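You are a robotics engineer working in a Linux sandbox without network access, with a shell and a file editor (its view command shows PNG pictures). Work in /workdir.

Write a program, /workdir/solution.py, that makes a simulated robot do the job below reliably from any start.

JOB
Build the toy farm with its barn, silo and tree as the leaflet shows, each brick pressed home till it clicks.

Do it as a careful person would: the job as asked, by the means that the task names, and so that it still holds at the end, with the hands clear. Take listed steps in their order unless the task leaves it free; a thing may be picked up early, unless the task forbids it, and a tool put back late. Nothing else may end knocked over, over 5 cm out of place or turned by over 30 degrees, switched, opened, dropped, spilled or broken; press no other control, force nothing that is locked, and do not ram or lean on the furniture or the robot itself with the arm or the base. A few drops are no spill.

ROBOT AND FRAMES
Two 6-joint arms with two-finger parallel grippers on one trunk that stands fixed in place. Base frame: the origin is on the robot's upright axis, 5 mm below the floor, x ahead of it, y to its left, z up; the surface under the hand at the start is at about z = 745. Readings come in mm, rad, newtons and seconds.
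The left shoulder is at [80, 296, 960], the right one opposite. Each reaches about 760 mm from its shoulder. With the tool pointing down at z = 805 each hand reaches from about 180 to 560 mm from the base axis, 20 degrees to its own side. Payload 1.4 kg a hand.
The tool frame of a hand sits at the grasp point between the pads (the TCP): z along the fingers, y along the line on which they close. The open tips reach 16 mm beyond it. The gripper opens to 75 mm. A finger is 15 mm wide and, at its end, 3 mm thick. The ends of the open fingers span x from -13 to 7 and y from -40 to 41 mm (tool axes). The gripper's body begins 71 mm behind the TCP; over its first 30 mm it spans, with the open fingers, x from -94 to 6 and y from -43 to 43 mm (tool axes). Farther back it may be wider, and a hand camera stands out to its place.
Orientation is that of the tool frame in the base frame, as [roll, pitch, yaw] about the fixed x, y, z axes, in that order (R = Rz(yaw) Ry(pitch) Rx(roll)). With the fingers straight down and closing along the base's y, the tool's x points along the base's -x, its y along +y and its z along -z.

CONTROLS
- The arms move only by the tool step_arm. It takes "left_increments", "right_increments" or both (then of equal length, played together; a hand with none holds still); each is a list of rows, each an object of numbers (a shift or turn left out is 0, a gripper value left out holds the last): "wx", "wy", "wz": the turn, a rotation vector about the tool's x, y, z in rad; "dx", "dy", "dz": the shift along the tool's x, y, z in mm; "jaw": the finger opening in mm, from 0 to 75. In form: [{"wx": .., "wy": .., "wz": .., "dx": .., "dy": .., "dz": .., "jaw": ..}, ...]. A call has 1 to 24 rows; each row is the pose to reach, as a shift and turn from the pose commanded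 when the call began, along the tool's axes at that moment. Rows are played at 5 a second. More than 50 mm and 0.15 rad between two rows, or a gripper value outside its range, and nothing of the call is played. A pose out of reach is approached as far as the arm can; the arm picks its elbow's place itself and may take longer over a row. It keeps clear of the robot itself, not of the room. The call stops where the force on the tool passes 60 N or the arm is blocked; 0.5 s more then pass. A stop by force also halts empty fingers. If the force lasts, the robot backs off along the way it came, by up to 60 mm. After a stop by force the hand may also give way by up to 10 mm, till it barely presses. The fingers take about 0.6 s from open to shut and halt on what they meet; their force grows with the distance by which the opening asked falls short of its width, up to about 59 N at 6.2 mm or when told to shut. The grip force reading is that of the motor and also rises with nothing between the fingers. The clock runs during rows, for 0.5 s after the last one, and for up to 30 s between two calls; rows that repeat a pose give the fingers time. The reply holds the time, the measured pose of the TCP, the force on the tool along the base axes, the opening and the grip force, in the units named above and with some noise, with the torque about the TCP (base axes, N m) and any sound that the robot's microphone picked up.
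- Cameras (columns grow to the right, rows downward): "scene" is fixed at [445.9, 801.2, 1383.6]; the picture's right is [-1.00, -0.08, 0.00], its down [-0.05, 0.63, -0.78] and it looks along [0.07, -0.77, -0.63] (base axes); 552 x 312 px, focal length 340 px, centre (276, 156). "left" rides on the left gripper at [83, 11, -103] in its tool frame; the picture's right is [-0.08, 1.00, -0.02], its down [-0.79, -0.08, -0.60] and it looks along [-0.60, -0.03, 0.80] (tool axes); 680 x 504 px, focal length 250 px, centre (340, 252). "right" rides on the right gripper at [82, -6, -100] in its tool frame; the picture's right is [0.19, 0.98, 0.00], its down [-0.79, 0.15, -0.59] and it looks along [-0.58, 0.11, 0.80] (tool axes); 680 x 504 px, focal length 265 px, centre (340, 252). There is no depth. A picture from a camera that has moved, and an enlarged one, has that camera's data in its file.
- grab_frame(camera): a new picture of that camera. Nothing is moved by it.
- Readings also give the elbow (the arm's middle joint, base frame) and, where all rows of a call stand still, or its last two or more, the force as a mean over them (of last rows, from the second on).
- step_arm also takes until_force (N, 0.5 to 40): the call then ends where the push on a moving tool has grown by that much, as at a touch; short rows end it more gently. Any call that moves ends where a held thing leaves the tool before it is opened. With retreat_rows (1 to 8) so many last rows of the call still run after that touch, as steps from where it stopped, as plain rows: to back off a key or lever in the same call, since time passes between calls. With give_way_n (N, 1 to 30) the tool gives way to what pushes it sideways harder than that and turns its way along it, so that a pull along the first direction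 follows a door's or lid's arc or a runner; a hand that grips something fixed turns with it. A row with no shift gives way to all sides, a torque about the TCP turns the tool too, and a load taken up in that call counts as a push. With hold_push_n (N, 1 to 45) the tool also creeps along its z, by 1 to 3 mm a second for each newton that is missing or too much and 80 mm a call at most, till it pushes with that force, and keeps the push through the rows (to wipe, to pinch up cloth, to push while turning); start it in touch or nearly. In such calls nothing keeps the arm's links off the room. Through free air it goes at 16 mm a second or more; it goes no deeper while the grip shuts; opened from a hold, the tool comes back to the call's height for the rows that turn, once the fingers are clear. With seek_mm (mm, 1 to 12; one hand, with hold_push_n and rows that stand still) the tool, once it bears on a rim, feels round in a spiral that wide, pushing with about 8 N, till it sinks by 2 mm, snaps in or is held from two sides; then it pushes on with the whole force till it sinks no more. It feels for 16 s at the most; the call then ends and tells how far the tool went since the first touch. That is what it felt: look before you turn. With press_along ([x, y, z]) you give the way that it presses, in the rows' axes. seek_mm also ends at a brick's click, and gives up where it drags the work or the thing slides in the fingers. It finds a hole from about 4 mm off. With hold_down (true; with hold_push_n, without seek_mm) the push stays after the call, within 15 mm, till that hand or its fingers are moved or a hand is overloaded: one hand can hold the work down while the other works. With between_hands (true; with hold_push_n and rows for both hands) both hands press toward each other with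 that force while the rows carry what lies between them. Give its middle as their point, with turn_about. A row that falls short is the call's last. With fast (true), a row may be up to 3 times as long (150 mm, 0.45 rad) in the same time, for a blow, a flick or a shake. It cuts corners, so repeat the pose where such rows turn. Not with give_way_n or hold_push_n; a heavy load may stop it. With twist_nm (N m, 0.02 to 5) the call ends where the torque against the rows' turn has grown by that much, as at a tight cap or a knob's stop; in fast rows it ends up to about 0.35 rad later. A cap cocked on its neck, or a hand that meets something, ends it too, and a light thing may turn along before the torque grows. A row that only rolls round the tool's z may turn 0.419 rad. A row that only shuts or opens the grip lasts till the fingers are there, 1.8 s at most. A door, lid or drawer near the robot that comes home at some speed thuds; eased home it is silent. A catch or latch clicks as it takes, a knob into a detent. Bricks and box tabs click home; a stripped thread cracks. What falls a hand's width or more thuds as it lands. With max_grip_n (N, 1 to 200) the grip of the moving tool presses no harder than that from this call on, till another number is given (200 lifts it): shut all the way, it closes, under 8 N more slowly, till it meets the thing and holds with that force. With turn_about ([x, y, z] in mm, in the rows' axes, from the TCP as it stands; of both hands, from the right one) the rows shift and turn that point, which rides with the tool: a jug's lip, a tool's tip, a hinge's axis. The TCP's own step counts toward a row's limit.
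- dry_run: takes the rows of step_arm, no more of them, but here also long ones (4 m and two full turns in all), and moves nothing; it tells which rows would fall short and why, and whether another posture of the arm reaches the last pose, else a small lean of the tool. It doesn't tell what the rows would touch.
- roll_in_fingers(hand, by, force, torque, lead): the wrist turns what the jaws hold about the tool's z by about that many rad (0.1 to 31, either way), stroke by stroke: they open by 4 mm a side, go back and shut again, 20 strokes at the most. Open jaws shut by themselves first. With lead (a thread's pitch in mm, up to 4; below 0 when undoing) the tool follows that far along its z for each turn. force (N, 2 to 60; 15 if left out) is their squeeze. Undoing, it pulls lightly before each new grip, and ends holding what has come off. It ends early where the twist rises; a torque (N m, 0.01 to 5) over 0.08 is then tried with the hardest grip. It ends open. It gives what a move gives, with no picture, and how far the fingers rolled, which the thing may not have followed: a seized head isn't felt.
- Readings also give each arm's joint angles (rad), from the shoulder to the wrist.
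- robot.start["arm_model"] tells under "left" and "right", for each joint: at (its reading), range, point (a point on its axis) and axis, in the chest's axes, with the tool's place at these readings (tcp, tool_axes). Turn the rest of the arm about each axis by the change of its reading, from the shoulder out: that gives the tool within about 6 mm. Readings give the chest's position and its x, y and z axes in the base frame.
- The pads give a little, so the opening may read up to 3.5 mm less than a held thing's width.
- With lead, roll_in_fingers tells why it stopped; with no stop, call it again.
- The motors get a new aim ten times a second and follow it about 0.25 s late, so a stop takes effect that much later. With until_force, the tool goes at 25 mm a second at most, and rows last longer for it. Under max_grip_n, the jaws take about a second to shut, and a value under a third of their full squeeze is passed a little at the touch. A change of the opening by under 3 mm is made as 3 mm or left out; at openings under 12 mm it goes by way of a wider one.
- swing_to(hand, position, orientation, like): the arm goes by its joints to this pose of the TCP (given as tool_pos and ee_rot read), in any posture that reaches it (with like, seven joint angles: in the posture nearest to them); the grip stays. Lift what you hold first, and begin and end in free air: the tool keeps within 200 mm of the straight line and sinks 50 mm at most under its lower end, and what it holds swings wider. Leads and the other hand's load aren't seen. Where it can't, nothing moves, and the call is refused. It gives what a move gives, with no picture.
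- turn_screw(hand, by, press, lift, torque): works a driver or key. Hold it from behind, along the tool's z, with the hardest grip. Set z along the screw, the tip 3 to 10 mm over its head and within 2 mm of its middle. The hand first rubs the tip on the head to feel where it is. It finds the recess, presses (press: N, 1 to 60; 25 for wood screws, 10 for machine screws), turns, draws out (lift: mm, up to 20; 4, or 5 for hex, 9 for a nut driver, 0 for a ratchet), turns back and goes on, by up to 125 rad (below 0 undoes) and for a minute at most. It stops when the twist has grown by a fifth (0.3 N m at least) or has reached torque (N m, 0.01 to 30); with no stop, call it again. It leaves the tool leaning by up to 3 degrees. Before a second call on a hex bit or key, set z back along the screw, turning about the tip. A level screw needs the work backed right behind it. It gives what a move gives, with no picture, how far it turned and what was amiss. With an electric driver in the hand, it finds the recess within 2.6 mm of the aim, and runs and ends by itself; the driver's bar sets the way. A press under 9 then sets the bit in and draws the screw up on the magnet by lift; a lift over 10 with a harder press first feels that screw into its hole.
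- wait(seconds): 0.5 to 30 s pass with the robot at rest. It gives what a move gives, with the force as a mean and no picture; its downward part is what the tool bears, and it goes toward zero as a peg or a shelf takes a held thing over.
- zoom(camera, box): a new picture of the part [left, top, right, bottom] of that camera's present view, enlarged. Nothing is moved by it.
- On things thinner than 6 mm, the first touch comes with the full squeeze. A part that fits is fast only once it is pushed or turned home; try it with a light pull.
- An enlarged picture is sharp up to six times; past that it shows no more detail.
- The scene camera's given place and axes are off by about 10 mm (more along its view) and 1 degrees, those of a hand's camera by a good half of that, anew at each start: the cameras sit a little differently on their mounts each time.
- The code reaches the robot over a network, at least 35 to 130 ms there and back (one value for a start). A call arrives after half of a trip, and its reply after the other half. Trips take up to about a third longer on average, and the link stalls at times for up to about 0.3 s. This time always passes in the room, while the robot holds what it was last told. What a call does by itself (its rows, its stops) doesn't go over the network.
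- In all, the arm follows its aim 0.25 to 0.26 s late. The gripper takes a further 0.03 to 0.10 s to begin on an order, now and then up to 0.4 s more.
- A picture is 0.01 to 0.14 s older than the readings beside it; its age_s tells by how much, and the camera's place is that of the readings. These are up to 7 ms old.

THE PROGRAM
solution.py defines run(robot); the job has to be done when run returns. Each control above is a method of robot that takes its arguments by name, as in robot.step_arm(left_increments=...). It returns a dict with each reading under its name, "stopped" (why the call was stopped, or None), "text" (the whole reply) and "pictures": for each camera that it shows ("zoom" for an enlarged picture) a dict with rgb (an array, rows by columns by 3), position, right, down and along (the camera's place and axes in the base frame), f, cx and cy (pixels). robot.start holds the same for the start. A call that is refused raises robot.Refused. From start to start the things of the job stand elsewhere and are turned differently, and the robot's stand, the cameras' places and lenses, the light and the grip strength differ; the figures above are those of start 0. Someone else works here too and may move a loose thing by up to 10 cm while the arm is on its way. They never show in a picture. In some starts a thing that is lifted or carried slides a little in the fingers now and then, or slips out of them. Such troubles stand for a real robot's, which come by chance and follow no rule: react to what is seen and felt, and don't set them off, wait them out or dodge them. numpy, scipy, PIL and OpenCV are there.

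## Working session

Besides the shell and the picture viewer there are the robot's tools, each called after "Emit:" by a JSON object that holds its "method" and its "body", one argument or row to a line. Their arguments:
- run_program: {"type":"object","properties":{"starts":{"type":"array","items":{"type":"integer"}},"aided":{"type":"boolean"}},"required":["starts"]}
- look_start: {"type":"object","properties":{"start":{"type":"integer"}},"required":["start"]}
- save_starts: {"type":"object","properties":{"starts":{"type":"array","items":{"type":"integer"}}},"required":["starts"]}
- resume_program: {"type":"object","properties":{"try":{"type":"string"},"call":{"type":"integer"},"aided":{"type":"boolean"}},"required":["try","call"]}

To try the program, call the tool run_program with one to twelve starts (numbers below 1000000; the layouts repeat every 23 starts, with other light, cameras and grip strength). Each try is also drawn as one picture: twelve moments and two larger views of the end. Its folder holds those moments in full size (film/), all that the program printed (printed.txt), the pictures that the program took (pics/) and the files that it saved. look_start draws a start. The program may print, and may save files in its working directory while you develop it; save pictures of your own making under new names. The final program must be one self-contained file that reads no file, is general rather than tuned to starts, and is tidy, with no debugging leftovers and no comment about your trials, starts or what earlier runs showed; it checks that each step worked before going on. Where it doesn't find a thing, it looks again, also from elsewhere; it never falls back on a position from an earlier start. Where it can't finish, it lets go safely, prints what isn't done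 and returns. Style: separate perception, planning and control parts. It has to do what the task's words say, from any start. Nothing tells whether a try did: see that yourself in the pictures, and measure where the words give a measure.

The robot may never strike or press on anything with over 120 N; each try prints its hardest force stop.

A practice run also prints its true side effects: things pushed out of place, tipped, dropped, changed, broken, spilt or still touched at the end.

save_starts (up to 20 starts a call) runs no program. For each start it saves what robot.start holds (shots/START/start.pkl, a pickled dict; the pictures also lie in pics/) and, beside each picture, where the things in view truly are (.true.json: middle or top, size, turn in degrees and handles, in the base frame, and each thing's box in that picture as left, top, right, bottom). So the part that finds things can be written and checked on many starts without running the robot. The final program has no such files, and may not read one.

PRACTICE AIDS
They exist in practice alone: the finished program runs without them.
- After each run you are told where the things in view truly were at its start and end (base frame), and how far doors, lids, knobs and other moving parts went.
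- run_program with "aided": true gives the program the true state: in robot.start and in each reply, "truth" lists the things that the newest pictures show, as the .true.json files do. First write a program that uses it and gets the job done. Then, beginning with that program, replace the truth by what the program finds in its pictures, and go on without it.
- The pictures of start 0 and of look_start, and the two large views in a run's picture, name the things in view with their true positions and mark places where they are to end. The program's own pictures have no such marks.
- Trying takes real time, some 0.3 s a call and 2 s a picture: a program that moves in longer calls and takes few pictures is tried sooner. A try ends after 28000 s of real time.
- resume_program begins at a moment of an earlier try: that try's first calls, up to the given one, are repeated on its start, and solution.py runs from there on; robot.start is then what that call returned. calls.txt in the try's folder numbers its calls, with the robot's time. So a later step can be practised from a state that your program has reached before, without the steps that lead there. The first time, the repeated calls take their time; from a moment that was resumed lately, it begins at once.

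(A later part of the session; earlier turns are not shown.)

```bash
cd /workdir && wc src/* && cat dev/build.py && cat src/10_geometry.py src/20_pieces.py src/25_robot.py
```

```text
   110    350   2890 src/10_geometry.py
   197   1310  10026 src/20_pieces.py
   136   1002   7765 src/25_robot.py
   207   1263  10378 src/30_vision.py
   251   1752  13978 src/35_find.py
   100    737   5535 src/37_strays.py
   130    821   6815 src/40_calibration.py
   272   1635  14153 src/45_scene.py
   289   1595  14292 src/50_control.py
   428   2945  22230 src/60_planning.py
   586   3050  29215 src/70_job.py
  2706  16460 137277 total
"""build.py [final | exp/file.py | runs/x/state_N.pkl ...]: concatenates src/ into solution.py"""
import glob,sys,base64,zlib
src=''.join(open(f).read() for f in sorted(glob.glob('/workdir/src/*.py')))
if sys.argv[1:]==['final']:
    src=''.join(l for l in src.splitlines(True) if not l.rstrip().endswith('#DBG')).rstrip()+'\n'
else:
    for f in sys.argv[1:]: src+=('_SAVED=%r\n'%base64.b64encode(zlib.compress(open(f,'rb').read()))) if f.endswith('.pkl') else open(f).read()
    src+=open('/workdir/dev/tail.py').read()
compile(src,'solution.py','exec'); open('/workdir/solution.py','w').write(src); print(len(src.splitlines()),'lines')
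"""Builds the brick farm (barn, silo and tree) on its base plate.

Parts of this file: geometry, the pieces and the leaflet's design, perception, control,
planning, and the job that ties them together. Lengths are in mm and angles in rad.
"""
import copy
import itertools
import re
from dataclasses import dataclass

import cv2
import numpy as np
from scipy.optimize import least_squares
from scipy.spatial import ConvexHull
from scipy.spatial.transform import Rotation

# ======================================================================================
# Geometry
# ======================================================================================

DEG = np.pi / 180
UP = np.array([0.0, 0.0, 1.0])


def rotation(vector):
    return cv2.Rodrigues(np.asarray(vector, float))[0]


def rotation_vector(matrix):
    return Rotation.from_matrix(matrix[:3, :3]).as_rotvec()


def pose(turn=None, shift=(0, 0, 0)):
    frame = np.tile(np.eye(4), np.shape(shift)[:-1] + (1, 1))
    if turn is not None:
        frame[..., :3, :3] = turn[..., :3, :3]
    frame[..., :3, 3] = shift
    return frame


def flat_pose(x, y, z, yaw=0.0):
    return pose(rotation(UP * yaw), (x, y, z))


def twist_pose(twist):
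    """The pose for six numbers: a shift, then a rotation vector."""
    return pose(rotation(twist[3:]), twist[:3])


def pose_twist(frame):
    return np.r_[frame[:3, 3], rotation_vector(frame)]


def pose_gap(frame, goal):
    """The shift and the rotation vector, in base axes, that take a frame to a goal."""
    return np.r_[goal[:3, 3] - frame[:3, 3], rotation_vector(goal[:3, :3] @ frame[:3, :3].T)]


def about_same(frame, other):
    gap = pose_gap(frame, other)
    return norm(gap[:2]) < 14 and abs(gap[5]) < 7 * DEG


def inverse(frame):
    return pose(frame[:3, :3].T, -frame[:3, :3].T @ frame[:3, 3])


def apply(frame, points):
    return np.asarray(points) @ frame[:3, :3].T + frame[:3, 3]


def shifted(frame, shift):
    return pose(frame, frame[..., :3, 3] + shift)


def raised(frame, height):
    return shifted(frame, UP * height)


def yaw_of(frame):
    return np.arctan2(frame[1, 0] - frame[0, 1], frame[0, 0] + frame[1, 1])


def lean_of(frame):
    return np.arccos(np.clip(frame[2, 2], -1, 1))


def wrap(angle, period=2 * np.pi):
    return (angle + period / 2) % period - period / 2


def norm(vectors):
    return np.linalg.norm(vectors, axis=-1)


def unit(vectors):
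    return vectors / (norm(vectors)[..., None] + 1e-12)


def direction(angle):
    """Level unit vectors at the given angles from the x axis."""
    return np.stack([np.cos(angle), np.sin(angle), np.zeros_like(angle)], -1)


def inside_by(outline, points):
    """How far points lie inside the hull of an outline, seen from above; below 0 they are outside."""
    sides = ConvexHull(outline[:, :2]).equations
    return -(points[..., :2] @ sides[:, :2].T + sides[:, 2]).max(-1)


# ======================================================================================
# The pieces and the leaflet's design
# ======================================================================================

PITCH = 16.0
BRICK_HEIGHT = 19.2
PLATE_HEIGHT = 6.4
SIDE_PLAY = 0.25
UNDER_PLAY = 0.25
SLOPE_LIP = 7.2
STUD_HEIGHT = 4.2
STUD_RADIUS = 4.6
STUD_BORE = 2.9
WALL_THICKNESS = 2.9
TUBE_RADIUS = 6.4


class Shape:
    """A piece's form. Its frame lies in the middle of the underside, with z up."""

    def __init__(self, columns, rows, height, form="box"):
        self.columns, self.rows, self.height, self.form = columns, rows, height, form
        self.half = np.array([columns, rows]) * PITCH / 2 - SIDE_PLAY
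        self.radius = self.half[0] if form == "round" else norm(self.half)
        self.period = 2 * np.pi if form == "slope" else np.pi / 2 if columns == rows else np.pi
        self.centre = np.array([-2.5, 0, 0.43 * height] if form == "slope" else [0, 0, 0.5 * height])
        studded = {"tile": 0, "slope": 1}.get(form, columns)
        self.top = height + STUD_HEIGHT * bool(studded)
        self.studs = np.array([[(i - (columns - 1) / 2) * PITCH, (j - (rows - 1) / 2) * PITCH, self.top]
                               for i in range(studded) for j in range(rows)]).reshape(-1, 3)
        x, y = self.half
        if form == "round":
            rim = direction(np.arange(16) * np.pi / 8) * x
            self.corners, self.lines = np.vstack([rim + UP * UNDER_PLAY, rim + UP * height]), []
            return
        profile = [(-x, UNDER_PLAY), (x, UNDER_PLAY), (x, height), (-x, height)]
        if form == "slope":
            profile[2:3] = [(x, SLOPE_LIP), (0, height)]
        ends = [np.array([[a, side, b] for a, b in profile]) for side in (-y, y)]
        self.corners = np.vstack(ends)
        self.lines = list(zip(*ends)) + [line for end in ends for line in zip(end, np.roll(end, 1, 0))]

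    @property
    def outline(self):
        """Points whose hull holds the piece with its studs."""
        rims = self.studs[:, None] + STUD_RADIUS * direction(np.arange(8) * np.pi / 4)
        return np.vstack([self.corners, rims.reshape(-1, 3)])

    @property
    def skin(self):
        """Points spread over the piece's body."""
        corners = self.corners[::len(self.corners) // 32 + 1]
        return np.unique((corners[:, None] * 2 + corners).reshape(-1, 3) / 3, axis=0)


BASE = Shape(10, 8, PLATE_HEIGHT)
WALL = Shape(2, 3, BRICK_HEIGHT)
SQUARE = Shape(2, 2, BRICK_HEIGHT)
BEAM = Shape(4, 2, BRICK_HEIGHT)
LOFT = Shape(6, 3, PLATE_HEIGHT)
SLOPE = Shape(2, 3, BRICK_HEIGHT, "slope")
TILE = Shape(2, 3, PLATE_HEIGHT, "tile")
ROUND = Shape(2, 2, BRICK_HEIGHT, "round")

SHAPES = {
    "red brick": WALL, "yellow brick": SQUARE, "white plate": LOFT, "grey slope": SLOPE,
    "white tile": TILE, "blue round": ROUND, "white round": ROUND, "grey round": ROUND,
    "brown round": ROUND, "green beam": BEAM, "green brick": SQUARE,
}


class Step:
    """One piece of the leaflet: its first column and row of studs, and its level in plate heights."""

    def __init__(self, number, kind, column, row, level, yaw=0.0):
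        self.number, self.kind, self.shape = number, kind, SHAPES[kind]
        self.seat = flat_pose((column + (self.shape.columns - BASE.columns) / 2) * PITCH,
                              (row + (self.shape.rows - BASE.rows) / 2) * PITCH,
                              level * PLATE_HEIGHT, yaw)

    def __str__(self):
        return f"{self.kind} of step {self.number}"

    def bears(self, other):
        gap = other.seat[:3, 3] - self.seat[:3, 3]
        return abs(gap[2] - self.shape.height) < 1 and (np.abs(gap[:2]) < self.shape.half + other.shape.half).all()


# Columns run to the right and rows upward in the leaflet's view from above.
DESIGN = [
    Step(2, "red brick", 0, 4, 1), Step(2, "yellow brick", 2, 5, 1), Step(2, "red brick", 4, 4, 1),
    Step(3, "red brick", 0, 4, 4), Step(3, "red brick", 4, 4, 4),
    Step(4, "white plate", 0, 4, 7),
    Step(5, "grey slope", 0, 4, 8, np.pi), Step(5, "red brick", 2, 4, 8), Step(5, "grey slope", 4, 4, 8),
    Step(6, "grey slope", 1, 4, 11, np.pi), Step(6, "grey slope", 3, 4, 11),
    Step(7, "white tile", 2, 4, 14),
    Step(8, "blue round", 8, 5, 1), Step(8, "white round", 8, 5, 4),
    Step(9, "blue round", 8, 5, 7), Step(9, "white round", 8, 5, 10), Step(9, "grey round", 8, 5, 13),
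    Step(10, "brown round", 7, 0, 1), Step(10, "green beam", 6, 0, 4), Step(10, "green brick", 7, 0, 7),
]
TOP_PIECES = [step for step in DESIGN if not any(map(step.bears, DESIGN))]


class Model:
    """Upright pieces that are joined: the solids they fill and the edges they show."""

    def __init__(self, parts, loose=False):
        self.parts = parts
        self.prisms, self.drums, edges = [], [], []
        for shape, seat in parts:
            if shape.form == "round":
                self.drums.append([*seat[:3, 3] + UP * UNDER_PLAY, shape.radius, shape.height - UNDER_PLAY])
                edges += [self._circle(seat[:3, 3] + UP * z, shape.radius, 48, 0) for z in (UNDER_PLAY, shape.height)]
            else:
                planes = ConvexHull(apply(seat, shape.corners)).equations
                self.prisms.append(np.unique(planes.round(5), axis=0))
                edges += [self._line(*apply(seat, line)) for line in shape.lines]
        self.cylinders = np.reshape(self.drums, (-1, 5))
        self.studs = np.vstack([apply(seat, shape.studs) for shape, seat in parts])
        self.studs = self.studs[self.distance(self.studs) > 0]
        for stud in self.studs:
            edges += [self._circle(stud, STUD_RADIUS, 16, -1), self._circle(stud, STUD_BORE, 12, 1)]
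        self.edges = np.vstack(edges + (self._underside(parts[0][0]) if loose else []))
        pegs = [[x, y, z - STUD_HEIGHT, STUD_RADIUS, STUD_HEIGHT] for x, y, z in self.studs]
        self.cylinders = np.reshape(self.drums + pegs, (-1, 5))
        corners = np.vstack([apply(seat, shape.outline) for shape, seat in parts])
        self.low, self.high = corners.min(0), corners.max(0)

    # An edge sample is a point, a tangent and a sign: +1 where a stud's top gets brighter
    # outward, -1 where it gets darker, and 0 on the edges of a body.
    @staticmethod
    def _circle(centre, radius, count, sign):
        angles = (np.arange(count) + 0.5) * 2 * np.pi / count
        return np.c_[centre + radius * direction(angles), direction(angles + np.pi / 2), np.full(count, sign)]

    @staticmethod
    def _line(start, end, sign=0):
        count = int(np.clip(norm(end - start) / 2, 2, 30))
        points = start + np.outer((np.arange(count) + 0.5) / count, end - start)
        return np.c_[points, np.tile(unit(end - start), (count, 1)), np.full(count, sign)]

    def _underside(self, shape):
        """The edges of the hollow in a piece and of the tubes in it. They are seen from below, which turns their signs."""
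        if shape.form == "round":
            return [self._circle(UP * UNDER_PLAY, shape.radius - WALL_THICKNESS, 40, -1)]
        corners = np.c_[(shape.half - WALL_THICKNESS) * [[1, 1], [-1, 1], [-1, -1], [1, -1]], np.full(4, UNDER_PLAY)]
        edges = [self._line(start, end, -1) for start, end in zip(corners, np.roll(corners, -1, 0))]
        for column, row in itertools.product(range(1, shape.columns), range(1, shape.rows)):
            tube = np.array([(column - shape.columns / 2) * PITCH, (row - shape.rows / 2) * PITCH, UNDER_PLAY])
            edges += [self._circle(tube, TUBE_RADIUS, 16, 1), self._circle(tube, STUD_RADIUS, 12, -1)]
        return edges

    def distance(self, points):
        """Roughly how far points are from the solids; below 0 inside."""
        x, y, z, radius, height = self.cylinders.T
        beside = np.hypot(points[:, :1] - x, points[:, 1:2] - y) - radius
        nearest = np.maximum(beside, np.abs(points[:, 2:] - z - height / 2) - height / 2).min(1, initial=np.inf)
        for planes in self.prisms:
            nearest = np.minimum(nearest, (points @ planes[:, :3].T + planes[:, 3]).max(1))
        return nearest

    def hides(self, points, eye, studs=True, slack=0.12):
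        """Which points cannot be seen from the eye."""
        rays = eye - points
        hidden = np.zeros(len(points), bool)
        for planes in self.prisms:
            rate = rays @ planes[:, :3].T + 1e-9
            cross = -(points @ planes[:, :3].T + planes[:, 3] + slack) / rate
            hidden |= np.where(rate < 0, cross, 0).max(1).clip(0) < np.where(rate > 0, cross, 1).min(1)
        flat = (rays[:, :2] ** 2).sum(1) + 1e-9
        for x, y, z, radius, height in self.cylinders if studs else self.drums:
            near = np.flatnonzero(~hidden & (np.minimum(points[:, 2], eye[2]) < z + height - slack))
            away, ray = points[near] - [x, y, z], rays[near]
            middle = -(away[:, :2] * ray[:, :2]).sum(1) / flat[near]
            span = middle ** 2 - ((away[:, :2] ** 2).sum(1) - (radius - slack) ** 2) / flat[near]
            half = np.sqrt(span.clip(0))
            low, high = (slack - away[:, 2]) / ray[:, 2], (height - slack - away[:, 2]) / ray[:, 2]
            enter = np.maximum(middle - half, np.minimum(low, high)).clip(0)
            hidden[near] = enter < np.minimum(middle + half, np.maximum(low, high))
        return hidden

    def edges_seen(self, eye):
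        edges = [self.edges]
        for x, y, z, radius, height in self.drums if unit(eye)[2] > 0.4 else self.cylinders:
            away = eye[:2] - [x, y]
            if norm(away) > radius:
                for side in (-1, 1):
                    angle = np.arctan2(away[1], away[0]) + side * np.arccos(radius / norm(away))
                    foot = np.array([x, y, z]) + radius * direction(angle)
                    edges.append(self._line(foot, foot + UP * height))
        edges = np.vstack(edges)
        return edges[~self.hides(edges[:, :3], eye)]


MODELS = {shape: Model([(shape, pose())], loose=True) for shape in set(SHAPES.values())}


# ======================================================================================
# The robot's hands and arms
# ======================================================================================

# The grip frame has the tool's axes and lies midway between the ends of the fingers.
TIP_REACH = 16.0
TO_TOOL = pose(None, -UP * TIP_REACH)
FINGER_FRONT = 5.5
FINGER_SPLAY = 0.024
# Along a finger: the distance from its end, its width along -x, and its thickness.
FINGER_PROFILE = np.array([[0, 11.1, 2.8], [15, 26.1, 5.2], [25, 33.1, 6.6], [35, 43, 13], [50, 58, 23], [65, 95, 36]])


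def finger_sections(opening, side):
    """The four corners of each cross-section of one finger, in the grip frame."""
    return np.array([[[FINGER_FRONT - a * width, side * (opening / 2 + FINGER_SPLAY * back + b * thickness), -back]
                      for a, b in ((0, 0), (0, 1), (1, 1), (1, 0))]
                     for back, width, thickness in FINGER_PROFILE])


def hand_points(opening, mount):
    """Points all over the fingers, the gripper's body and the camera, in the grip frame."""
    shares = np.linspace(0, 1, 4, endpoint=False)[:, None, None, None]
    points = [list(itertools.product(np.linspace(-94, 8, 6), np.linspace(-45, 45, 5), (-85, -130, -190)))]
    for side in (-1, 1):
        sections = finger_sections(opening, side)
        sections = np.hstack([sections] + [a * sections[:, :2] + (1 - a) * sections[:, :1:-1] for a in (1 / 3, 2 / 3)])
        points.append((sections[:-1] + shares * np.diff(sections, axis=0)).reshape(-1, 3))
    points.append(apply(mount, list(itertools.product((-18, 0, 18), (-18, 0, 18), (0, -16, -32)))))
    return np.vstack(points)


def hand_pose(point, heading, tilt=0.0):
    """The grip frame at a point, its camera looking along the heading and its fingers tilted that way."""
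    return pose(rotation(UP * heading) @ rotation([0, -tilt, 0]) @ np.diag([-1, 1, -1]), point)


# The arms stand on a shelf. The robot keeps balls around a hand's body, fingers and camera off it.
SHELF_CORNER = np.array([140, 412, 854])
FOOT_RADIUS = 39.0
HAND_BALLS, BALL_RADII = np.array([[-44, -15, -109, 1], [-9, 40, -35, 1], [-7, -40, -35, 1]]), [80, 43, 41, 36]


def body_room(grips, mount, foot):
    """How far the hand keeps from the robot's shelf and from the feet of the arms."""
    balls = np.abs(np.vstack([HAND_BALLS, mount[:, 3] - [0, 0, 29, 0]]) @ grips[..., :3, :].swapaxes(-1, -2))
    room = np.minimum(norm((balls - SHELF_CORNER).clip(0)), norm(balls[..., :2] - np.abs(foot[:2])) - FOOT_RADIUS)
    return (room - BALL_RADII).min(-1)


JOINTS = [0, 1, 3, 4, 5, 6]
UPRIGHT = np.array([0, 0, 1, 1, 1, 0]) * np.pi / 2
LINKS_BEFORE = np.triu(np.ones((3, 6)), 2)


class Linkage:
    """An arm's geometry: a turning foot, three links in one plane, and a wrist that leans and rolls."""

    def __init__(self, start, side):
        model = start["arm_model"][side]
        angles, self.limits, points, axes = (np.array(model[key])[JOINTS] for key in ("at", "range", "point", "axis"))
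        frame = pose(np.array(start["chest axes"]).T, start["chest position"])
        for joint, change in enumerate(UPRIGHT - angles):
            turn = rotation(unit(axes[joint]) * change)
            frame = frame @ pose(turn, points[joint] - turn @ points[joint])
            points[joint], axes[joint] = apply(frame, points[joint]), frame[:3, :3] @ axes[joint]
        self.senses = np.sign(axes.sum(1))
        self.foot = points[0]
        wrist = points[4] = [points[5, 0], self.foot[1], points[4, 2]]
        # Within the arm's plane a place is a complex number: outward, and upward.
        in_plane = (points[1:5] - self.foot) @ [1, 0, 1j]
        self.shoulder, self.links = in_plane[0], np.diff(in_plane)
        grip = frame @ pose(np.array(model["tool_axes"]).T, model["tcp"]) @ pose(None, UP * TIP_REACH)
        self.hand = twist_pose(pose_twist(shifted(grip, -np.array(wrist))))

    def forward(self, angles):
        """The grip frame for joint angles, or for each row of them."""
        change = np.reshape(angles - UPRIGHT, (-1, 6)) * self.senses
        pitch = np.cumsum(change[:, 1:4], 1)
        wrist = (self.shoulder + np.exp(-1j * pitch) @ self.links)[:, None]
        turn = Rotation.from_rotvec(UP * change[:, :1]) * Rotation.from_euler("YXZ", np.c_[pitch[:, 2], change[:, 4:]])
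        frames = pose(turn.as_matrix(), self.foot + direction(change[:, 0]) * wrist.real + UP * wrist.imag)
        return (frames @ self.hand).reshape(np.shape(angles)[:-1] + (4, 4))

    def backward(self, grips):
        """Joint angles for grip frames, and about how many mm each has to spare; below 0 it is out of reach."""
        frames = np.reshape(grips, (-1, 4, 4)) @ inverse(self.hand)
        away = frames[:, :3, 3] - self.foot
        bearing = np.arctan2(away[:, 1], away[:, 0])
        turn = Rotation.from_rotvec(-UP * bearing[:, None]).as_matrix() @ frames[:, :3, :3]
        pitch = np.arctan2(turn[:, 0, 2], turn[:, 2, 2])
        lean, roll = -np.arcsin(turn[:, 1, 2].clip(-1, 1)), np.arctan2(turn[:, 1, 0], turn[:, 1, 1])
        span = norm(away[:, :2]) + 1j * away[:, 2] - self.shoulder - self.links[2] * np.exp(-1j * pitch)
        upper, fore = np.abs(self.links[:2])
        stretch = upper + fore - abs(span)
        span *= np.minimum(1, (upper + fore - 3) / abs(span))
        rise = np.arccos(((upper ** 2 + abs(span) ** 2 - fore ** 2) / (2 * upper * abs(span))).clip(-1, 1))
        elbow = upper * np.exp(1j * (np.angle(span) + rise))
        first, second = np.angle(self.links[0] / elbow), np.angle(self.links[1] / (span - elbow))
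        angles = UPRIGHT + self.senses * np.c_[bearing, first, second - first, pitch - second, lean, roll]
        angles, spare = self.within_limits(angles), np.minimum(stretch, self.leeway(angles))
        return angles.reshape(np.shape(grips)[:-2] + (6,)), spare.reshape(np.shape(grips)[:-2])

    def leeway(self, angles):
        """About how many mm the hand can move before a joint meets its limit."""
        return 120 * np.minimum(angles - self.limits[:, 0], self.limits[:, 1] - angles).min(-1)

    def within_limits(self, angles):
        return np.clip(angles, self.limits[:, 0] + 0.01, self.limits[:, 1] - 0.01)

    def loads(self, angles):
        """How hard the arm's own weight turns each joint, about 1 at full stretch."""
        change = (angles - UPRIGHT) * self.senses
        moments = (np.exp(-1j * np.cumsum(change[..., 1:4], -1)) * self.links).real * [2.2, 1.5, 1.8]
        loads = np.zeros(np.shape(angles))
        loads[..., 1:4] = moments @ np.tril(np.ones((3, 3))) / [500, 400, 100]
        loads[..., 4] = -np.sin(change[..., 4])
        return loads * self.senses

    def levers(self, angles, point=None):
        """How each joint shifts a point, by default the grip frame's, and turns it: a column per rad, in base axes."""
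        change = (angles - UPRIGHT) * self.senses
        pitch = np.cumsum(change[..., 1:4], -1)
        outward, across = direction(change[..., :1]), direction(change[..., :1] + np.pi / 2)

        def in_space(places):
            return places.real[..., None] * outward + places.imag[..., None] * UP

        joints = self.foot + in_space(self.shoulder * (np.arange(6) > 0) + (np.exp(-1j * pitch) * self.links) @ LINKS_BEFORE)
        ahead, lean = np.exp(-1j * pitch[..., 2:]), change[..., 4, None, None]
        axes = [UP + 0 * across, across, across, across, in_space(ahead), in_space(1j * ahead) * np.cos(lean) - across * np.sin(lean)]
        axes = np.concatenate(axes, -2) * self.senses[:, None]
        point = self.forward(angles)[..., None, :3, 3] if point is None else point
        return np.concatenate([np.cross(axes, point - joints), axes], -1).swapaxes(-1, -2)
```

```bash
cd /workdir && cat src/60_planning.py
```

```text
# ======================================================================================
# Planning
# ======================================================================================

LEAST_SPARE = 8.0
EASY_SWING = 0.95
GRASP_TILTS = np.array([8, 0, 16, -10, 24, 32, 39]) * DEG
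ROLL_TILTS = np.linspace(-48, 48, 13) * DEG
ROLLED_HANDS = np.array([hand_pose((0, 0, 0), 0, tilt) for tilt in np.arange(-180, 180, 3) * DEG])
STEEPEST_PRESS = 25 * DEG
HOVER = 42.0
SEAT_HOVER = 30.0
FINGER_ROOM = 18.0
TIGHT_ROOM = 8.0
EASY_REACH = 490.0
BETWEEN_ARMS = np.array([390.0, 0.0])
DRAG_HOVER = 25.0
STUD_GRIP = 3 * PITCH + 2 * STUD_RADIUS


@dataclass(eq=False)
class Grasp:
    """The grip frame in a piece's frame, the width between the fingers, and the piece's pose on a spot when put down."""
    grip: np.ndarray
    width: float
    tilt: float
    cost: float
    rest: np.ndarray
    room: float = FINGER_ROOM

    def opening(self, room=None):
        return min(self.width + (room or self.room), FULLY_OPEN)

    def fits(self, opening):
        return -3.5 < opening - self.width < 1.5

    @property
    def hover(self):
        """From how high above the grasp the camera sees the piece steeply enough."""
        return HOVER + max(0.0, self.tilt / DEG - 20) * 1.5

    @property
    def grips_at_rest(self):
        """The grip frames that a spot has to allow: to put the piece down, and to roll it on if it is not upright yet."""
        grip = self.rest @ self.grip
        tilt = np.clip(np.arcsin(grip[0, 2]), -GRASP_TILTS[-2], GRASP_TILTS[-2])
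        return [grip, hand_pose(UP * 12, 0, -tilt)][:1 + (lean_of(self.rest) > 60 * DEG)]


def grasps_of(shape):
    """All the ways to take an upright piece by two of its sides."""
    grasps = []
    turn = {"round": 15, "slope": 180}.get(shape.form, 90)
    depths = [(11.0, 0.0), (8.0, 1.0)] if shape.height > PLATE_HEIGHT else [(4.6, 0.0)]
    for heading, tilt, (depth, cost) in itertools.product(np.arange(0, 360, turn) * DEG, GRASP_TILTS, depths):
        width = 2 * shape.half[int(abs(np.cos(heading)) > 0.7)]
        if width > FULLY_OPEN - 10 or (shape is ROUND and cost):
            continue
        along = (depth / 2) * np.tan(tilt) * (tilt > 0) - depth / 6
        tip = direction(heading) * along + UP * (shape.height - depth + FINGER_FRONT * abs(np.sin(tilt)))
        tip[0] -= 2.0 * (shape is SLOPE)
        cost += ((tilt - GRASP_TILTS[0]) / (14 * DEG)) ** 2 + 1.5 * (width > 50)
        grasps.append(Grasp(hand_pose(tip, heading, tilt), width, tilt, cost, pose()))
    return grasps


GRASPS = {shape: grasps_of(shape) for shape in set(SHAPES.values())}


def best_rest(arm, shape, grip, opening):
    """The cost of what is left to do once a gripped piece is let go on the table in the best pose, and that pose."""
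    hand, rests = hand_points(opening, arm.mount), ROLLED_HANDS @ inverse(grip)
    centres = rests @ np.r_[shape.centre, 1]
    floors = (rests[:, 2, :3] @ shape.outline.T).min(1) + rests[:, 2, 3]
    # Once it is let go, the piece topples for as long as its centre sinks.
    ends = starts = np.arange(len(rests))
    for _ in range(len(rests) // 4):
        choices = ends[:, None] + [0, -1, 1]
        ends = choices[starts, np.take(centres[:, 2] - floors, choices, mode="wrap").argmin(1)]
    rolls_left = np.searchsorted((-0.9, 0.5), -np.take(rests[:, 2, 2], ends, mode="wrap"))
    costs = sum(3 * np.roll(rolls_left, by) for by in (-3, -1, 1, 3)) + 6 * np.arccos(rests[:, 2, 2].clip(-1, 1))
    costs += 0.03 * np.abs(ends - starts)
    costs[(ROLLED_HANDS[:, 2, :3] @ hand.T - 2 * hand_margins(hand)).min(1) < floors - 1] = np.inf
    best = costs.argmin()
    return costs[best], shifted(rests[best], -np.r_[centres[best, :2], floors[best]])


def righting_grasps(arm, piece):
    """Ways to take a piece however it lies, and to roll it toward upright about the line between the fingers."""
    shape, axes = piece.shape, piece.place[:3, :3].T
    outline, centre = apply(piece.place, shape.outline), apply(piece.place, UP * shape.top / 2)
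    core = apply(piece.place, shape.centre * [2, 1, 1])
    closings = list(zip(axes, [*2 * shape.half, shape.top]))
    if shape is ROUND:
        level = unit(np.cross(axes[2], UP + 0.01))
        closings[:2] = [(rotation(axes[2] * spin) @ level, 2 * shape.radius) for spin in np.arange(0, 180, 30) * DEG]
    grasps = []
    for (axis, width), sense in itertools.product(closings, (1, -1)):
        if abs(axis[2]) > 0.6 or width > FULLY_OPEN - 10:
            continue
        up = unit(UP - axis * axis[2])
        frame = pose(np.stack([np.cross(sense * axis, up), sense * axis, up], 1), core + axis * (axis @ (centre - core)))
        low = apply(inverse(frame), outline).min(0)
        holds = [(0, 6), (0, 1), (0, -2.5)] if shape.height > PLATE_HEIGHT else [(0, 6), (-0.6, 6), (0.6, 6)]
        for tilt, (ahead, depth) in itertools.product(ROLL_TILTS, holds[:1] if shape is ROUND and abs(axes[2, 2]) < 0.7 else holds):
            tip = np.array([ahead * low[0] + max(depth, 1) * np.sin(tilt), 0, -depth * np.cos(tilt)])
            tip[2] = max(tip[2], low[2] + 1.8 + FINGER_FRONT * abs(np.sin(tilt)))
            grip = inverse(piece.place) @ frame @ hand_pose(tip, 0, tilt)
            cost, rest = best_rest(arm, shape, grip, width + FINGER_ROOM)
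            cost += 2 * tilt ** 2 + 6 * abs(axis[2]) + abs(ahead) + (6 - depth) ** 2 / 16
            grasps += [Grasp(grip, width, tilt, cost, rest), Grasp(grip, width, tilt, cost + 6, rest, TIGHT_ROOM)]
    return [grasp for grasp in grasps if np.isfinite(grasp.cost)]


def reach_cost(arm, grips, lift=0.0):
    """How awkward grip frames are for an arm, also when lifted; infinite where it can't or shouldn't go."""
    cost = 0.0
    for frames in (grips, raised(grips, lift))[:1 + bool(np.any(lift))]:
        angles, spare = arm.calibration.reach(frames)
        room = body_room(frames, arm.mount, arm.linkage.foot)
        strain = (20 / spare.clip(1)) ** 2 + (40 / room.clip(1)) ** 2
        cost = np.maximum(cost, np.where(np.minimum(spare, room) < LEAST_SPARE, np.inf, strain))
    return cost + 0.15 * angles[..., 5] ** 2 + ((angles[..., 0] - EASY_SWING).clip(0) / 0.1) ** 2


def hand_margins(points):
    """The room to keep around points of the grip frame; their places are less sure the farther they are from the tips."""
    return 0.7 + 0.04 * norm(points[:, [0, 2]])


def hand_clearance(scene, arm, grips, opening, load=None, ignore=()):
    """The room that the hand, with the outline of its load, has in the tightest of some grip frames."""
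    points = hand_points(opening, arm.mount)
    points = points if load is None else np.vstack([points, load])
    margins = np.tile(hand_margins(points), len(grips))
    points = np.vstack([apply(grip, points) for grip in grips])
    if (points[:, 2] - 2 * margins).min() < scene.table - 5:
        return -1.0
    return scene.clearance(points, margins, ignore)


def crowding_cost(scene, arm, grip, openings, ignore=()):
    """How tight it is for the hand to come straight down to a grip frame; infinite if it would touch."""
    grips = [raised(grip, height) for height in (0, 6, 14, 28)]
    room = min(hand_clearance(scene, arm, grips, opening, ignore=ignore) for opening in openings)
    return 4 / (room + 1) + mishap_cost(scene, grip) if room > 0 else np.inf


def mishap_cost(scene, grip):
    """Makes a new try differ from those that failed."""
    gaps = [pose_gap(grip, mishap) for mishap in scene.mishaps]
    return sum(3 * np.exp(-(norm(gap[:2]) / 40) ** 2 - (norm(gap[3:]) / (25 * DEG)) ** 2) for gap in gaps)


def sight_cost(scene, arm, shape, place, grasp):
    """How much of a grasped piece the farm hides from the hand's camera."""
    eye = (place @ grasp.grip @ arm.mount)[:3, 3]
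    share = scene.behind_farm(apply(raised(place, STUD_HEIGHT), shape.skin * [0.9, 0.9, 1]), eye, studs=False).mean()
    return 8 * share ** 2 / (1.01 - share)


def route(scene, arm, goal, opening):
    """Joint angles that take the hand to a grip frame: up, across no higher than needed, and down."""
    load = arm.load and apply(arm.load.in_hand, arm.load.piece.shape.skin)
    start, end = arm.angles, arm.calibration.angles(goal)
    count = int(max(np.abs(end - start).max() / 0.1, norm(goal[:3, 3] - arm.grip[:3, 3]) / 32)) + 2
    shares = np.linspace(0, 1, count + 1)
    shares = 0.6 * shares + 0.2 * (1 - np.cos(np.pi * shares))
    across = arm.calibration.grip(start + shares[:, None] * (end - start))
    heights = across[[0, -1], 2, 3]
    for level in heights.max() + np.array([0, 12, 25, 45, 70, 100, 140]):
        across[:, 2, 3] = level
        up, down = (np.linspace(0, height - level, int(np.ceil((level - height) / 25)) + 1) for height in heights)
        grips = [raised(across[0], z) for z in up[-2::-1]] + list(across[1:]) + [raised(across[-1], z) for z in down[1:]]
        path = arm.calibration.angles(np.array(grips))
        ends = arm.calibration.angles(across)
        swept = arm.calibration.grip(np.linspace(ends[:-1], ends[1:], 3, endpoint=False).reshape(-1, 6))
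        room = min(hand_clearance(scene, arm, swept, opening, load), body_room(swept, arm.mount, arm.linkage.foot).min())
        if room > min(9, norm(goal[:2, 3] - arm.grip[:2, 3]) / 10):
            break
    return path


def vantage(scene, arm, point, height, turn=0.0, tilt=10 * DEG):
    """A grip frame from which the camera sees a point clear of the fingers, as like the one asked for as can be."""
    away = point - arm.linkage.foot
    options = sorted(itertools.product(np.arange(-90, 91, 15) * DEG, np.arange(-20, 46, 5) * DEG),
                     key=lambda option: abs(option[0] - turn) + 2 * abs(option[1] - tilt))
    for turn, tilt in options:
        heading = np.arctan2(away[1], away[0]) + turn
        camera = point + height * (UP - direction(heading) * np.tan(tilt + 16 * DEG))
        grip = hand_pose(camera, heading, tilt) @ pose(None, -arm.mount[:3, 3])
        if camera[0] > SHELF_CORNER[0] + 10 and np.isfinite(reach_cost(arm, grip)):
            if hand_clearance(scene, arm, [grip], FULLY_OPEN) > 10:
                return grip
    return None


def seats_of(step):
    """A step's seat, in each turn that leaves the piece looking the same."""
    return [step.seat @ flat_pose(0, 0, 0, yaw) for yaw in np.arange(0, 6.2, step.shape.period)]


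def seatings(scene, arms, step):
    """For each arm and grasp that can press the step's piece home: the cost, and the seat in the plate's frame."""
    best = {}
    for arm, seat in itertools.product(arms, seats_of(step)):
        for grasp in GRASPS[step.shape]:
            grip = scene.base @ seat @ grasp.grip
            cost = 2 * reach_cost(arm, grip, SEAT_HOVER) + grasp.cost
            if grasp.tilt < STEEPEST_PRESS and cost < best.get((arm, grasp), [np.inf])[0]:
                cost += crowding_cost(scene, arm, grip, (grasp.width, grasp.opening(TIGHT_ROOM)))
                cost += sight_cost(scene, arm, step.shape, scene.base @ seat, grasp)
                if cost < best.get((arm, grasp), [np.inf])[0]:
                    best[arm, grasp] = cost, seat
    return best


def press_points(shape):
    """Where the fingertips can press on a piece: its middle first."""
    if shape is SLOPE:
        return np.array([[-5.5, y, shape.top] for y in (0, -PITCH, PITCH)])
    length = np.eye(3)[shape.half.argmax()] * max(shape.half.max() - PITCH, PITCH / 2)
    return UP * shape.top + np.outer((0, -1, 1), length)


def plan_press(scene, arms, point):
    """An arm and a grip frame, in the plate's frame, that set the shut fingertips on a point of the farm, or None."""
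    if scene.farm.distance(point + UP[None] * 3)[0] < 0:
        return None
    plans = []
    for arm, heading, tilt in itertools.product(arms, np.arange(4) * np.pi / 2, GRASP_TILTS):
        grip = hand_pose(point, heading, tilt) @ pose(None, -pressing_edge(tilt))
        hover = raised(scene.base @ grip, STUD_HEIGHT)
        cost = reach_cost(arm, hover, SEAT_HOVER) + 10 * abs(tilt)
        cost += crowding_cost(scene, arm, hover, [0])
        if np.isfinite(cost):
            plans.append((cost, (arm, grip, pressing_edge(tilt))))
    return min(plans, key=lambda plan: plan[0])[1] if plans else None


def pressing_edge(tilt):
    """The point of the fingertips that bears on a level face."""
    return np.array([FINGER_FRONT * np.sign(tilt), 0, 0])


def takings(scene, arms, piece):
    """The cost of each arm and grasp that can take a piece where it lies."""
    costs = {}
    for arm in arms:
        grasps = righting_grasps(arm, piece) if piece.stray else GRASPS[piece.shape]
        grips = piece.place @ np.reshape([grasp.grip for grasp in grasps], (-1, 4, 4))
        reaches = reach_cost(arm, grips, np.array([[grasp.hover] for grasp in grasps])) if grasps else []
        for grasp, grip, cost in zip(grasps, grips, reaches):
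            if np.isfinite(cost):
                cost += crowding_cost(scene, arm, grip, [grasp.opening()], [piece])
            if np.isfinite(cost):
                costs[arm, grasp] = cost + sight_cost(scene, arm, piece.shape, piece.place, grasp)
    return costs


def costs_of(seats):
    return {key: cost for key, (cost, _) in seats.items()}


def plan_fetch(scene, arms, seats, pieces):
    """The best way to take one of the pieces straight to its seat: piece, arm, grasp and seat, or None."""
    plans = []
    for piece in pieces:
        for (arm, grasp), cost in takings(scene, arms, piece).items():
            if (arm, grasp) in seats:
                seat_cost, seat = seats[arm, grasp]
                plans.append((cost + seat_cost + norm(piece.middle - scene.base[:3, 3]) / 300, (piece, arm, grasp, seat)))
    return min(plans, key=lambda plan: plan[0])[1] if plans else None


def free_spots(scene, piece, keep_clear):
    """Places on the table where a piece can be put down, and the room around each."""
    low, high = scene.ground.min(0), scene.ground.max(0)
    spots = np.mgrid[low[0]:high[0]:18, low[1]:high[1]:18].reshape(2, -1).T
    room = -inside_by(keep_clear, spots) - 8
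    for other in scene.pieces:
        if other is not piece:
            room = np.minimum(room, norm(spots - other.middle[:2]) - other.shape.radius)
    room -= piece.shape.radius
    usable = (room > 8) & (inside_by(scene.ground, spots) > piece.shape.radius)
    return spots[usable], room[usable]


def plan_ferry(scene, piece, takes, onward, keep_clear):
    """One of the ways to take a piece, and where to put it for one of the onward ones: arm, grasp and place, or None.

    Failing that, the place is one that is easy to reach and near the middle between the arms.
    """
    takes = {key: cost + key[1].cost for key, cost in takes.items()}
    spots, room = free_spots(scene, piece, keep_clear)
    if not takes or not len(spots):
        return None
    yaws = np.arange(0, 2 * np.pi, np.pi / 6)
    places = np.array([pose(rotation(UP * yaw), np.c_[spots, np.full(len(spots), scene.table)]) for yaw in yaws])

    def costs_at_places(options):
        chosen = varied(options)
        return chosen, np.array([options[arm, grasp] + sum(reach_cost(arm, places @ grip, grasp.hover) for grip in grasp.grips_at_rest)
                                 for arm, grasp in chosen])

    choices, put = costs_at_places(takes)
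    detour = 30 + norm(spots - BETWEEN_ARMS) / 20 + 100 * (norm(spots - piece.middle[:2]) < 40)
    again = np.minimum(costs_at_places(onward)[1].min(0), detour) if onward else 0
    total = put + again + 40 / room + norm(spots - piece.middle[:2]) / 200
    least, plan = np.inf, None
    for index in np.argsort(total, axis=None)[:1500]:
        if total.flat[index] + 0.5 >= least:
            break
        choice, *where = np.unravel_index(index, total.shape)
        (arm, grasp), place = choices[choice], places[tuple(where)]
        cost = total.flat[index] + sight_cost(scene, arm, piece.shape, place @ grasp.rest, grasp)
        cost += sum(crowding_cost(scene, arm, place @ grip, [grasp.opening()], [piece]) for grip in grasp.grips_at_rest)
        if cost < least:
            least, plan = cost, (arm, grasp, place @ grasp.rest)
    SHOW('  ferry cost', least)  #DBG
    return plan


def varied(options, most=24):
    """The cheapest options and an even choice of the others."""
    ranked = sorted(options, key=options.get)
    return ranked[:most // 2] + ranked[most // 2::max(1, len(ranked) * 2 // most)]


def neighbours(scene, pieces):
    """The other pieces that lie so near to some pieces that they may be in the hand's way, the nearest first."""
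    gaps = {other: min(norm(other.middle - piece.middle) - piece.shape.radius for piece in pieces) - other.shape.radius
            for other in scene.pieces if other not in pieces}
    return [other for other in sorted(gaps, key=gaps.get) if gaps[other] < 40]


def wanted_drag(scene, arm, piece):
    """The way that frees a piece from the buildings or the robot's shelf, or that brings it within easy reach."""
    local = apply(inverse(scene.base), piece.middle)
    ways = direction(np.arange(24) * np.pi / 12)
    if scene.buildings and scene.buildings.distance(local[None])[0] < piece.shape.radius + 25:
        room = sum(scene.buildings.distance(local + ways * length) for length in (15, 30, 60))
        return 60 * scene.base[:3, :3] @ ways[room.argmax()]
    if piece.middle[0] < SHELF_CORNER[0] + 100 and abs(piece.middle[1]) < SHELF_CORNER[1] + 60:
        return 80 * ways[0]
    away = (piece.middle - arm.linkage.foot) * [1, 1, 0]
    return -unit(away) * np.clip(norm(away) - EASY_REACH, 40, 200)


def plan_drag(scene, arms, piece):
    """A way to draw a piece along under the shut fingers: the arm and its first and last grip frame, or None."""
    plans, outline = [], apply(piece.place, piece.shape.outline)
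    for arm in arms:
        way = wanted_drag(scene, arm, piece)
        bearing = np.arctan2(-way[1], -way[0])
        tip = outline[outline[:, 2] > outline[:, 2].max() - 2].mean(0) - 4 * unit(way)
        for tilt, roll in itertools.product(np.arange(5, 66, 5) * DEG, np.array([-130, -100, -70, 0, 70, 100, 130]) * DEG):
            first = hand_pose(tip + 2 * UP, bearing, tilt) @ flat_pose(0, 0, 0, roll)
            cost = reach_cost(arm, first, DRAG_HOVER) + 3 * abs(tilt - 20 * DEG) + 8 * np.cos(roll) ** 4
            if np.isfinite(cost):
                plans += [(cost + abs(swerve) * 3 + (1 - share) * 8, arm, first, rotation(UP * swerve) @ way * share)
                          for swerve in np.arange(-60, 61, 15) * DEG for share in (1, 0.7, 0.4)]
    ignore = [piece, BASE] if piece.stray else [piece]
    for _, arm, first, shift in sorted(plans, key=lambda plan: plan[0]):
        shifts = np.linspace(0, shift, int(norm(shift) / 10) + 2)
        trail, grips = (apply(piece.place, piece.shape.skin) + shifts[2:, None]).reshape(-1, 3), shifted(first, shifts)
        if inside_by(scene.ground, piece.middle + shift) > 0 and scene.clearance(trail, np.full(len(trail), 6), ignore) > 0:
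            if np.isfinite(reach_cost(arm, grips[-1])) and hand_clearance(scene, arm, grips, 0, ignore=[piece]) > 0:
                return arm, first, grips[-1]
    return None


def plan_base_grip(scene, arms, shift):
    """An arm and a grip frame, in the plate's frame, that hold the plate by its studs all through a shift."""
    plans = []
    for arm, heading, tilt in itertools.product(arms, np.arange(4) * np.pi / 2, GRASP_TILTS):
        for ahead, aside in itertools.product((-2.5, -1.5, -0.5, 0.5, 1.5), (-2, -1, 0, 1, 2)):
            point = (direction(heading) * ahead + direction(heading + np.pi / 2) * aside) * PITCH
            tip = point + direction(heading) * np.clip(8 * tilt, -3, 3) + UP * FINGER_FRONT * abs(np.sin(tilt))
            grip = hand_pose(tip + UP * BASE.height, heading, tilt)
            ends = shifted(scene.base @ grip, np.array([0 * shift, shift]))
            plans.append((reach_cost(arm, ends, HOVER).max() + norm(point) / 20 + 3 * abs(tilt), arm, grip))
    for cost, arm, grip in sorted(plans, key=lambda plan: plan[0]):
        grips = shifted(scene.base @ grip, np.linspace(0, shift, 12))
        if np.isfinite(cost) and hand_clearance(scene, arm, grips, STUD_GRIP + 4, ignore=[BASE]) > 0:
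            return arm, grip
    return None


def plan_base_shift(scene, arms):
    """The shift of the base plate, as small as will do, after which the arms reach every seat with ease."""
    shifts = np.mgrid[-240:241:12, -240:241:12, :1].reshape(3, -1).T
    corners = apply(scene.base, BASE.corners)
    shifts = shifts[inside_by(scene.ground, corners + shifts[:, None]).min(1) > -5]
    bases = shifted(scene.base, shifts)[:, None]
    cost = norm(shifts) / 120 + 1.0 * (norm(shifts) > 0)
    worst = np.zeros(len(shifts))
    for step in scene.to_build:
        grips = np.array([seat @ grasp.grip for seat in seats_of(step)[:1] for grasp in GRASPS[step.shape]
                          if grasp.cost < 0.5 and abs(grasp.grip[1, 1]) > (0.8 if step.shape is ROUND else 0.99)])
        easiest = np.min([reach_cost(arm, raised(bases @ grips, SEAT_HOVER)).min(1) for arm in arms], 0)
        worst = np.maximum(worst, easiest.clip(0, 50))
    cost += 2 * worst
    for index in np.argsort(cost)[:200]:
        cost[index] += 0.5 * len(pieces_in_way(scene, shifts[index])) - 100
    SHOW('base shift', shifts[cost.argmin()], 'worst', worst[cost.argmin()], 'unmoved', worst[norm(shifts) == 0])  #DBG
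    return shifts[cost.argmin()]


def swept_by_base(scene, shift):
    corners = apply(scene.base, BASE.corners)
    return np.vstack([corners, corners + shift])


def pieces_in_way(scene, shift):
    if not norm(shift):
        return []
    swept = swept_by_base(scene, shift)
    return [piece for piece in scene.pieces if inside_by(swept, apply(piece.place, piece.shape.skin)).max() > -12]


def away_from_neighbours(scene, step):
    """A level unit vector in the plate's frame that leads away from pieces right beside the seat, or zero."""
    beside = [step.seat[:3, 3] - other.seat[:3, 3] for other in scene.built]
    return unit(sum((gap * [1, 0, 0] for gap in beside if abs(gap[2]) < 1 and norm(gap) < 2.2 * PITCH), np.zeros(3)))
```

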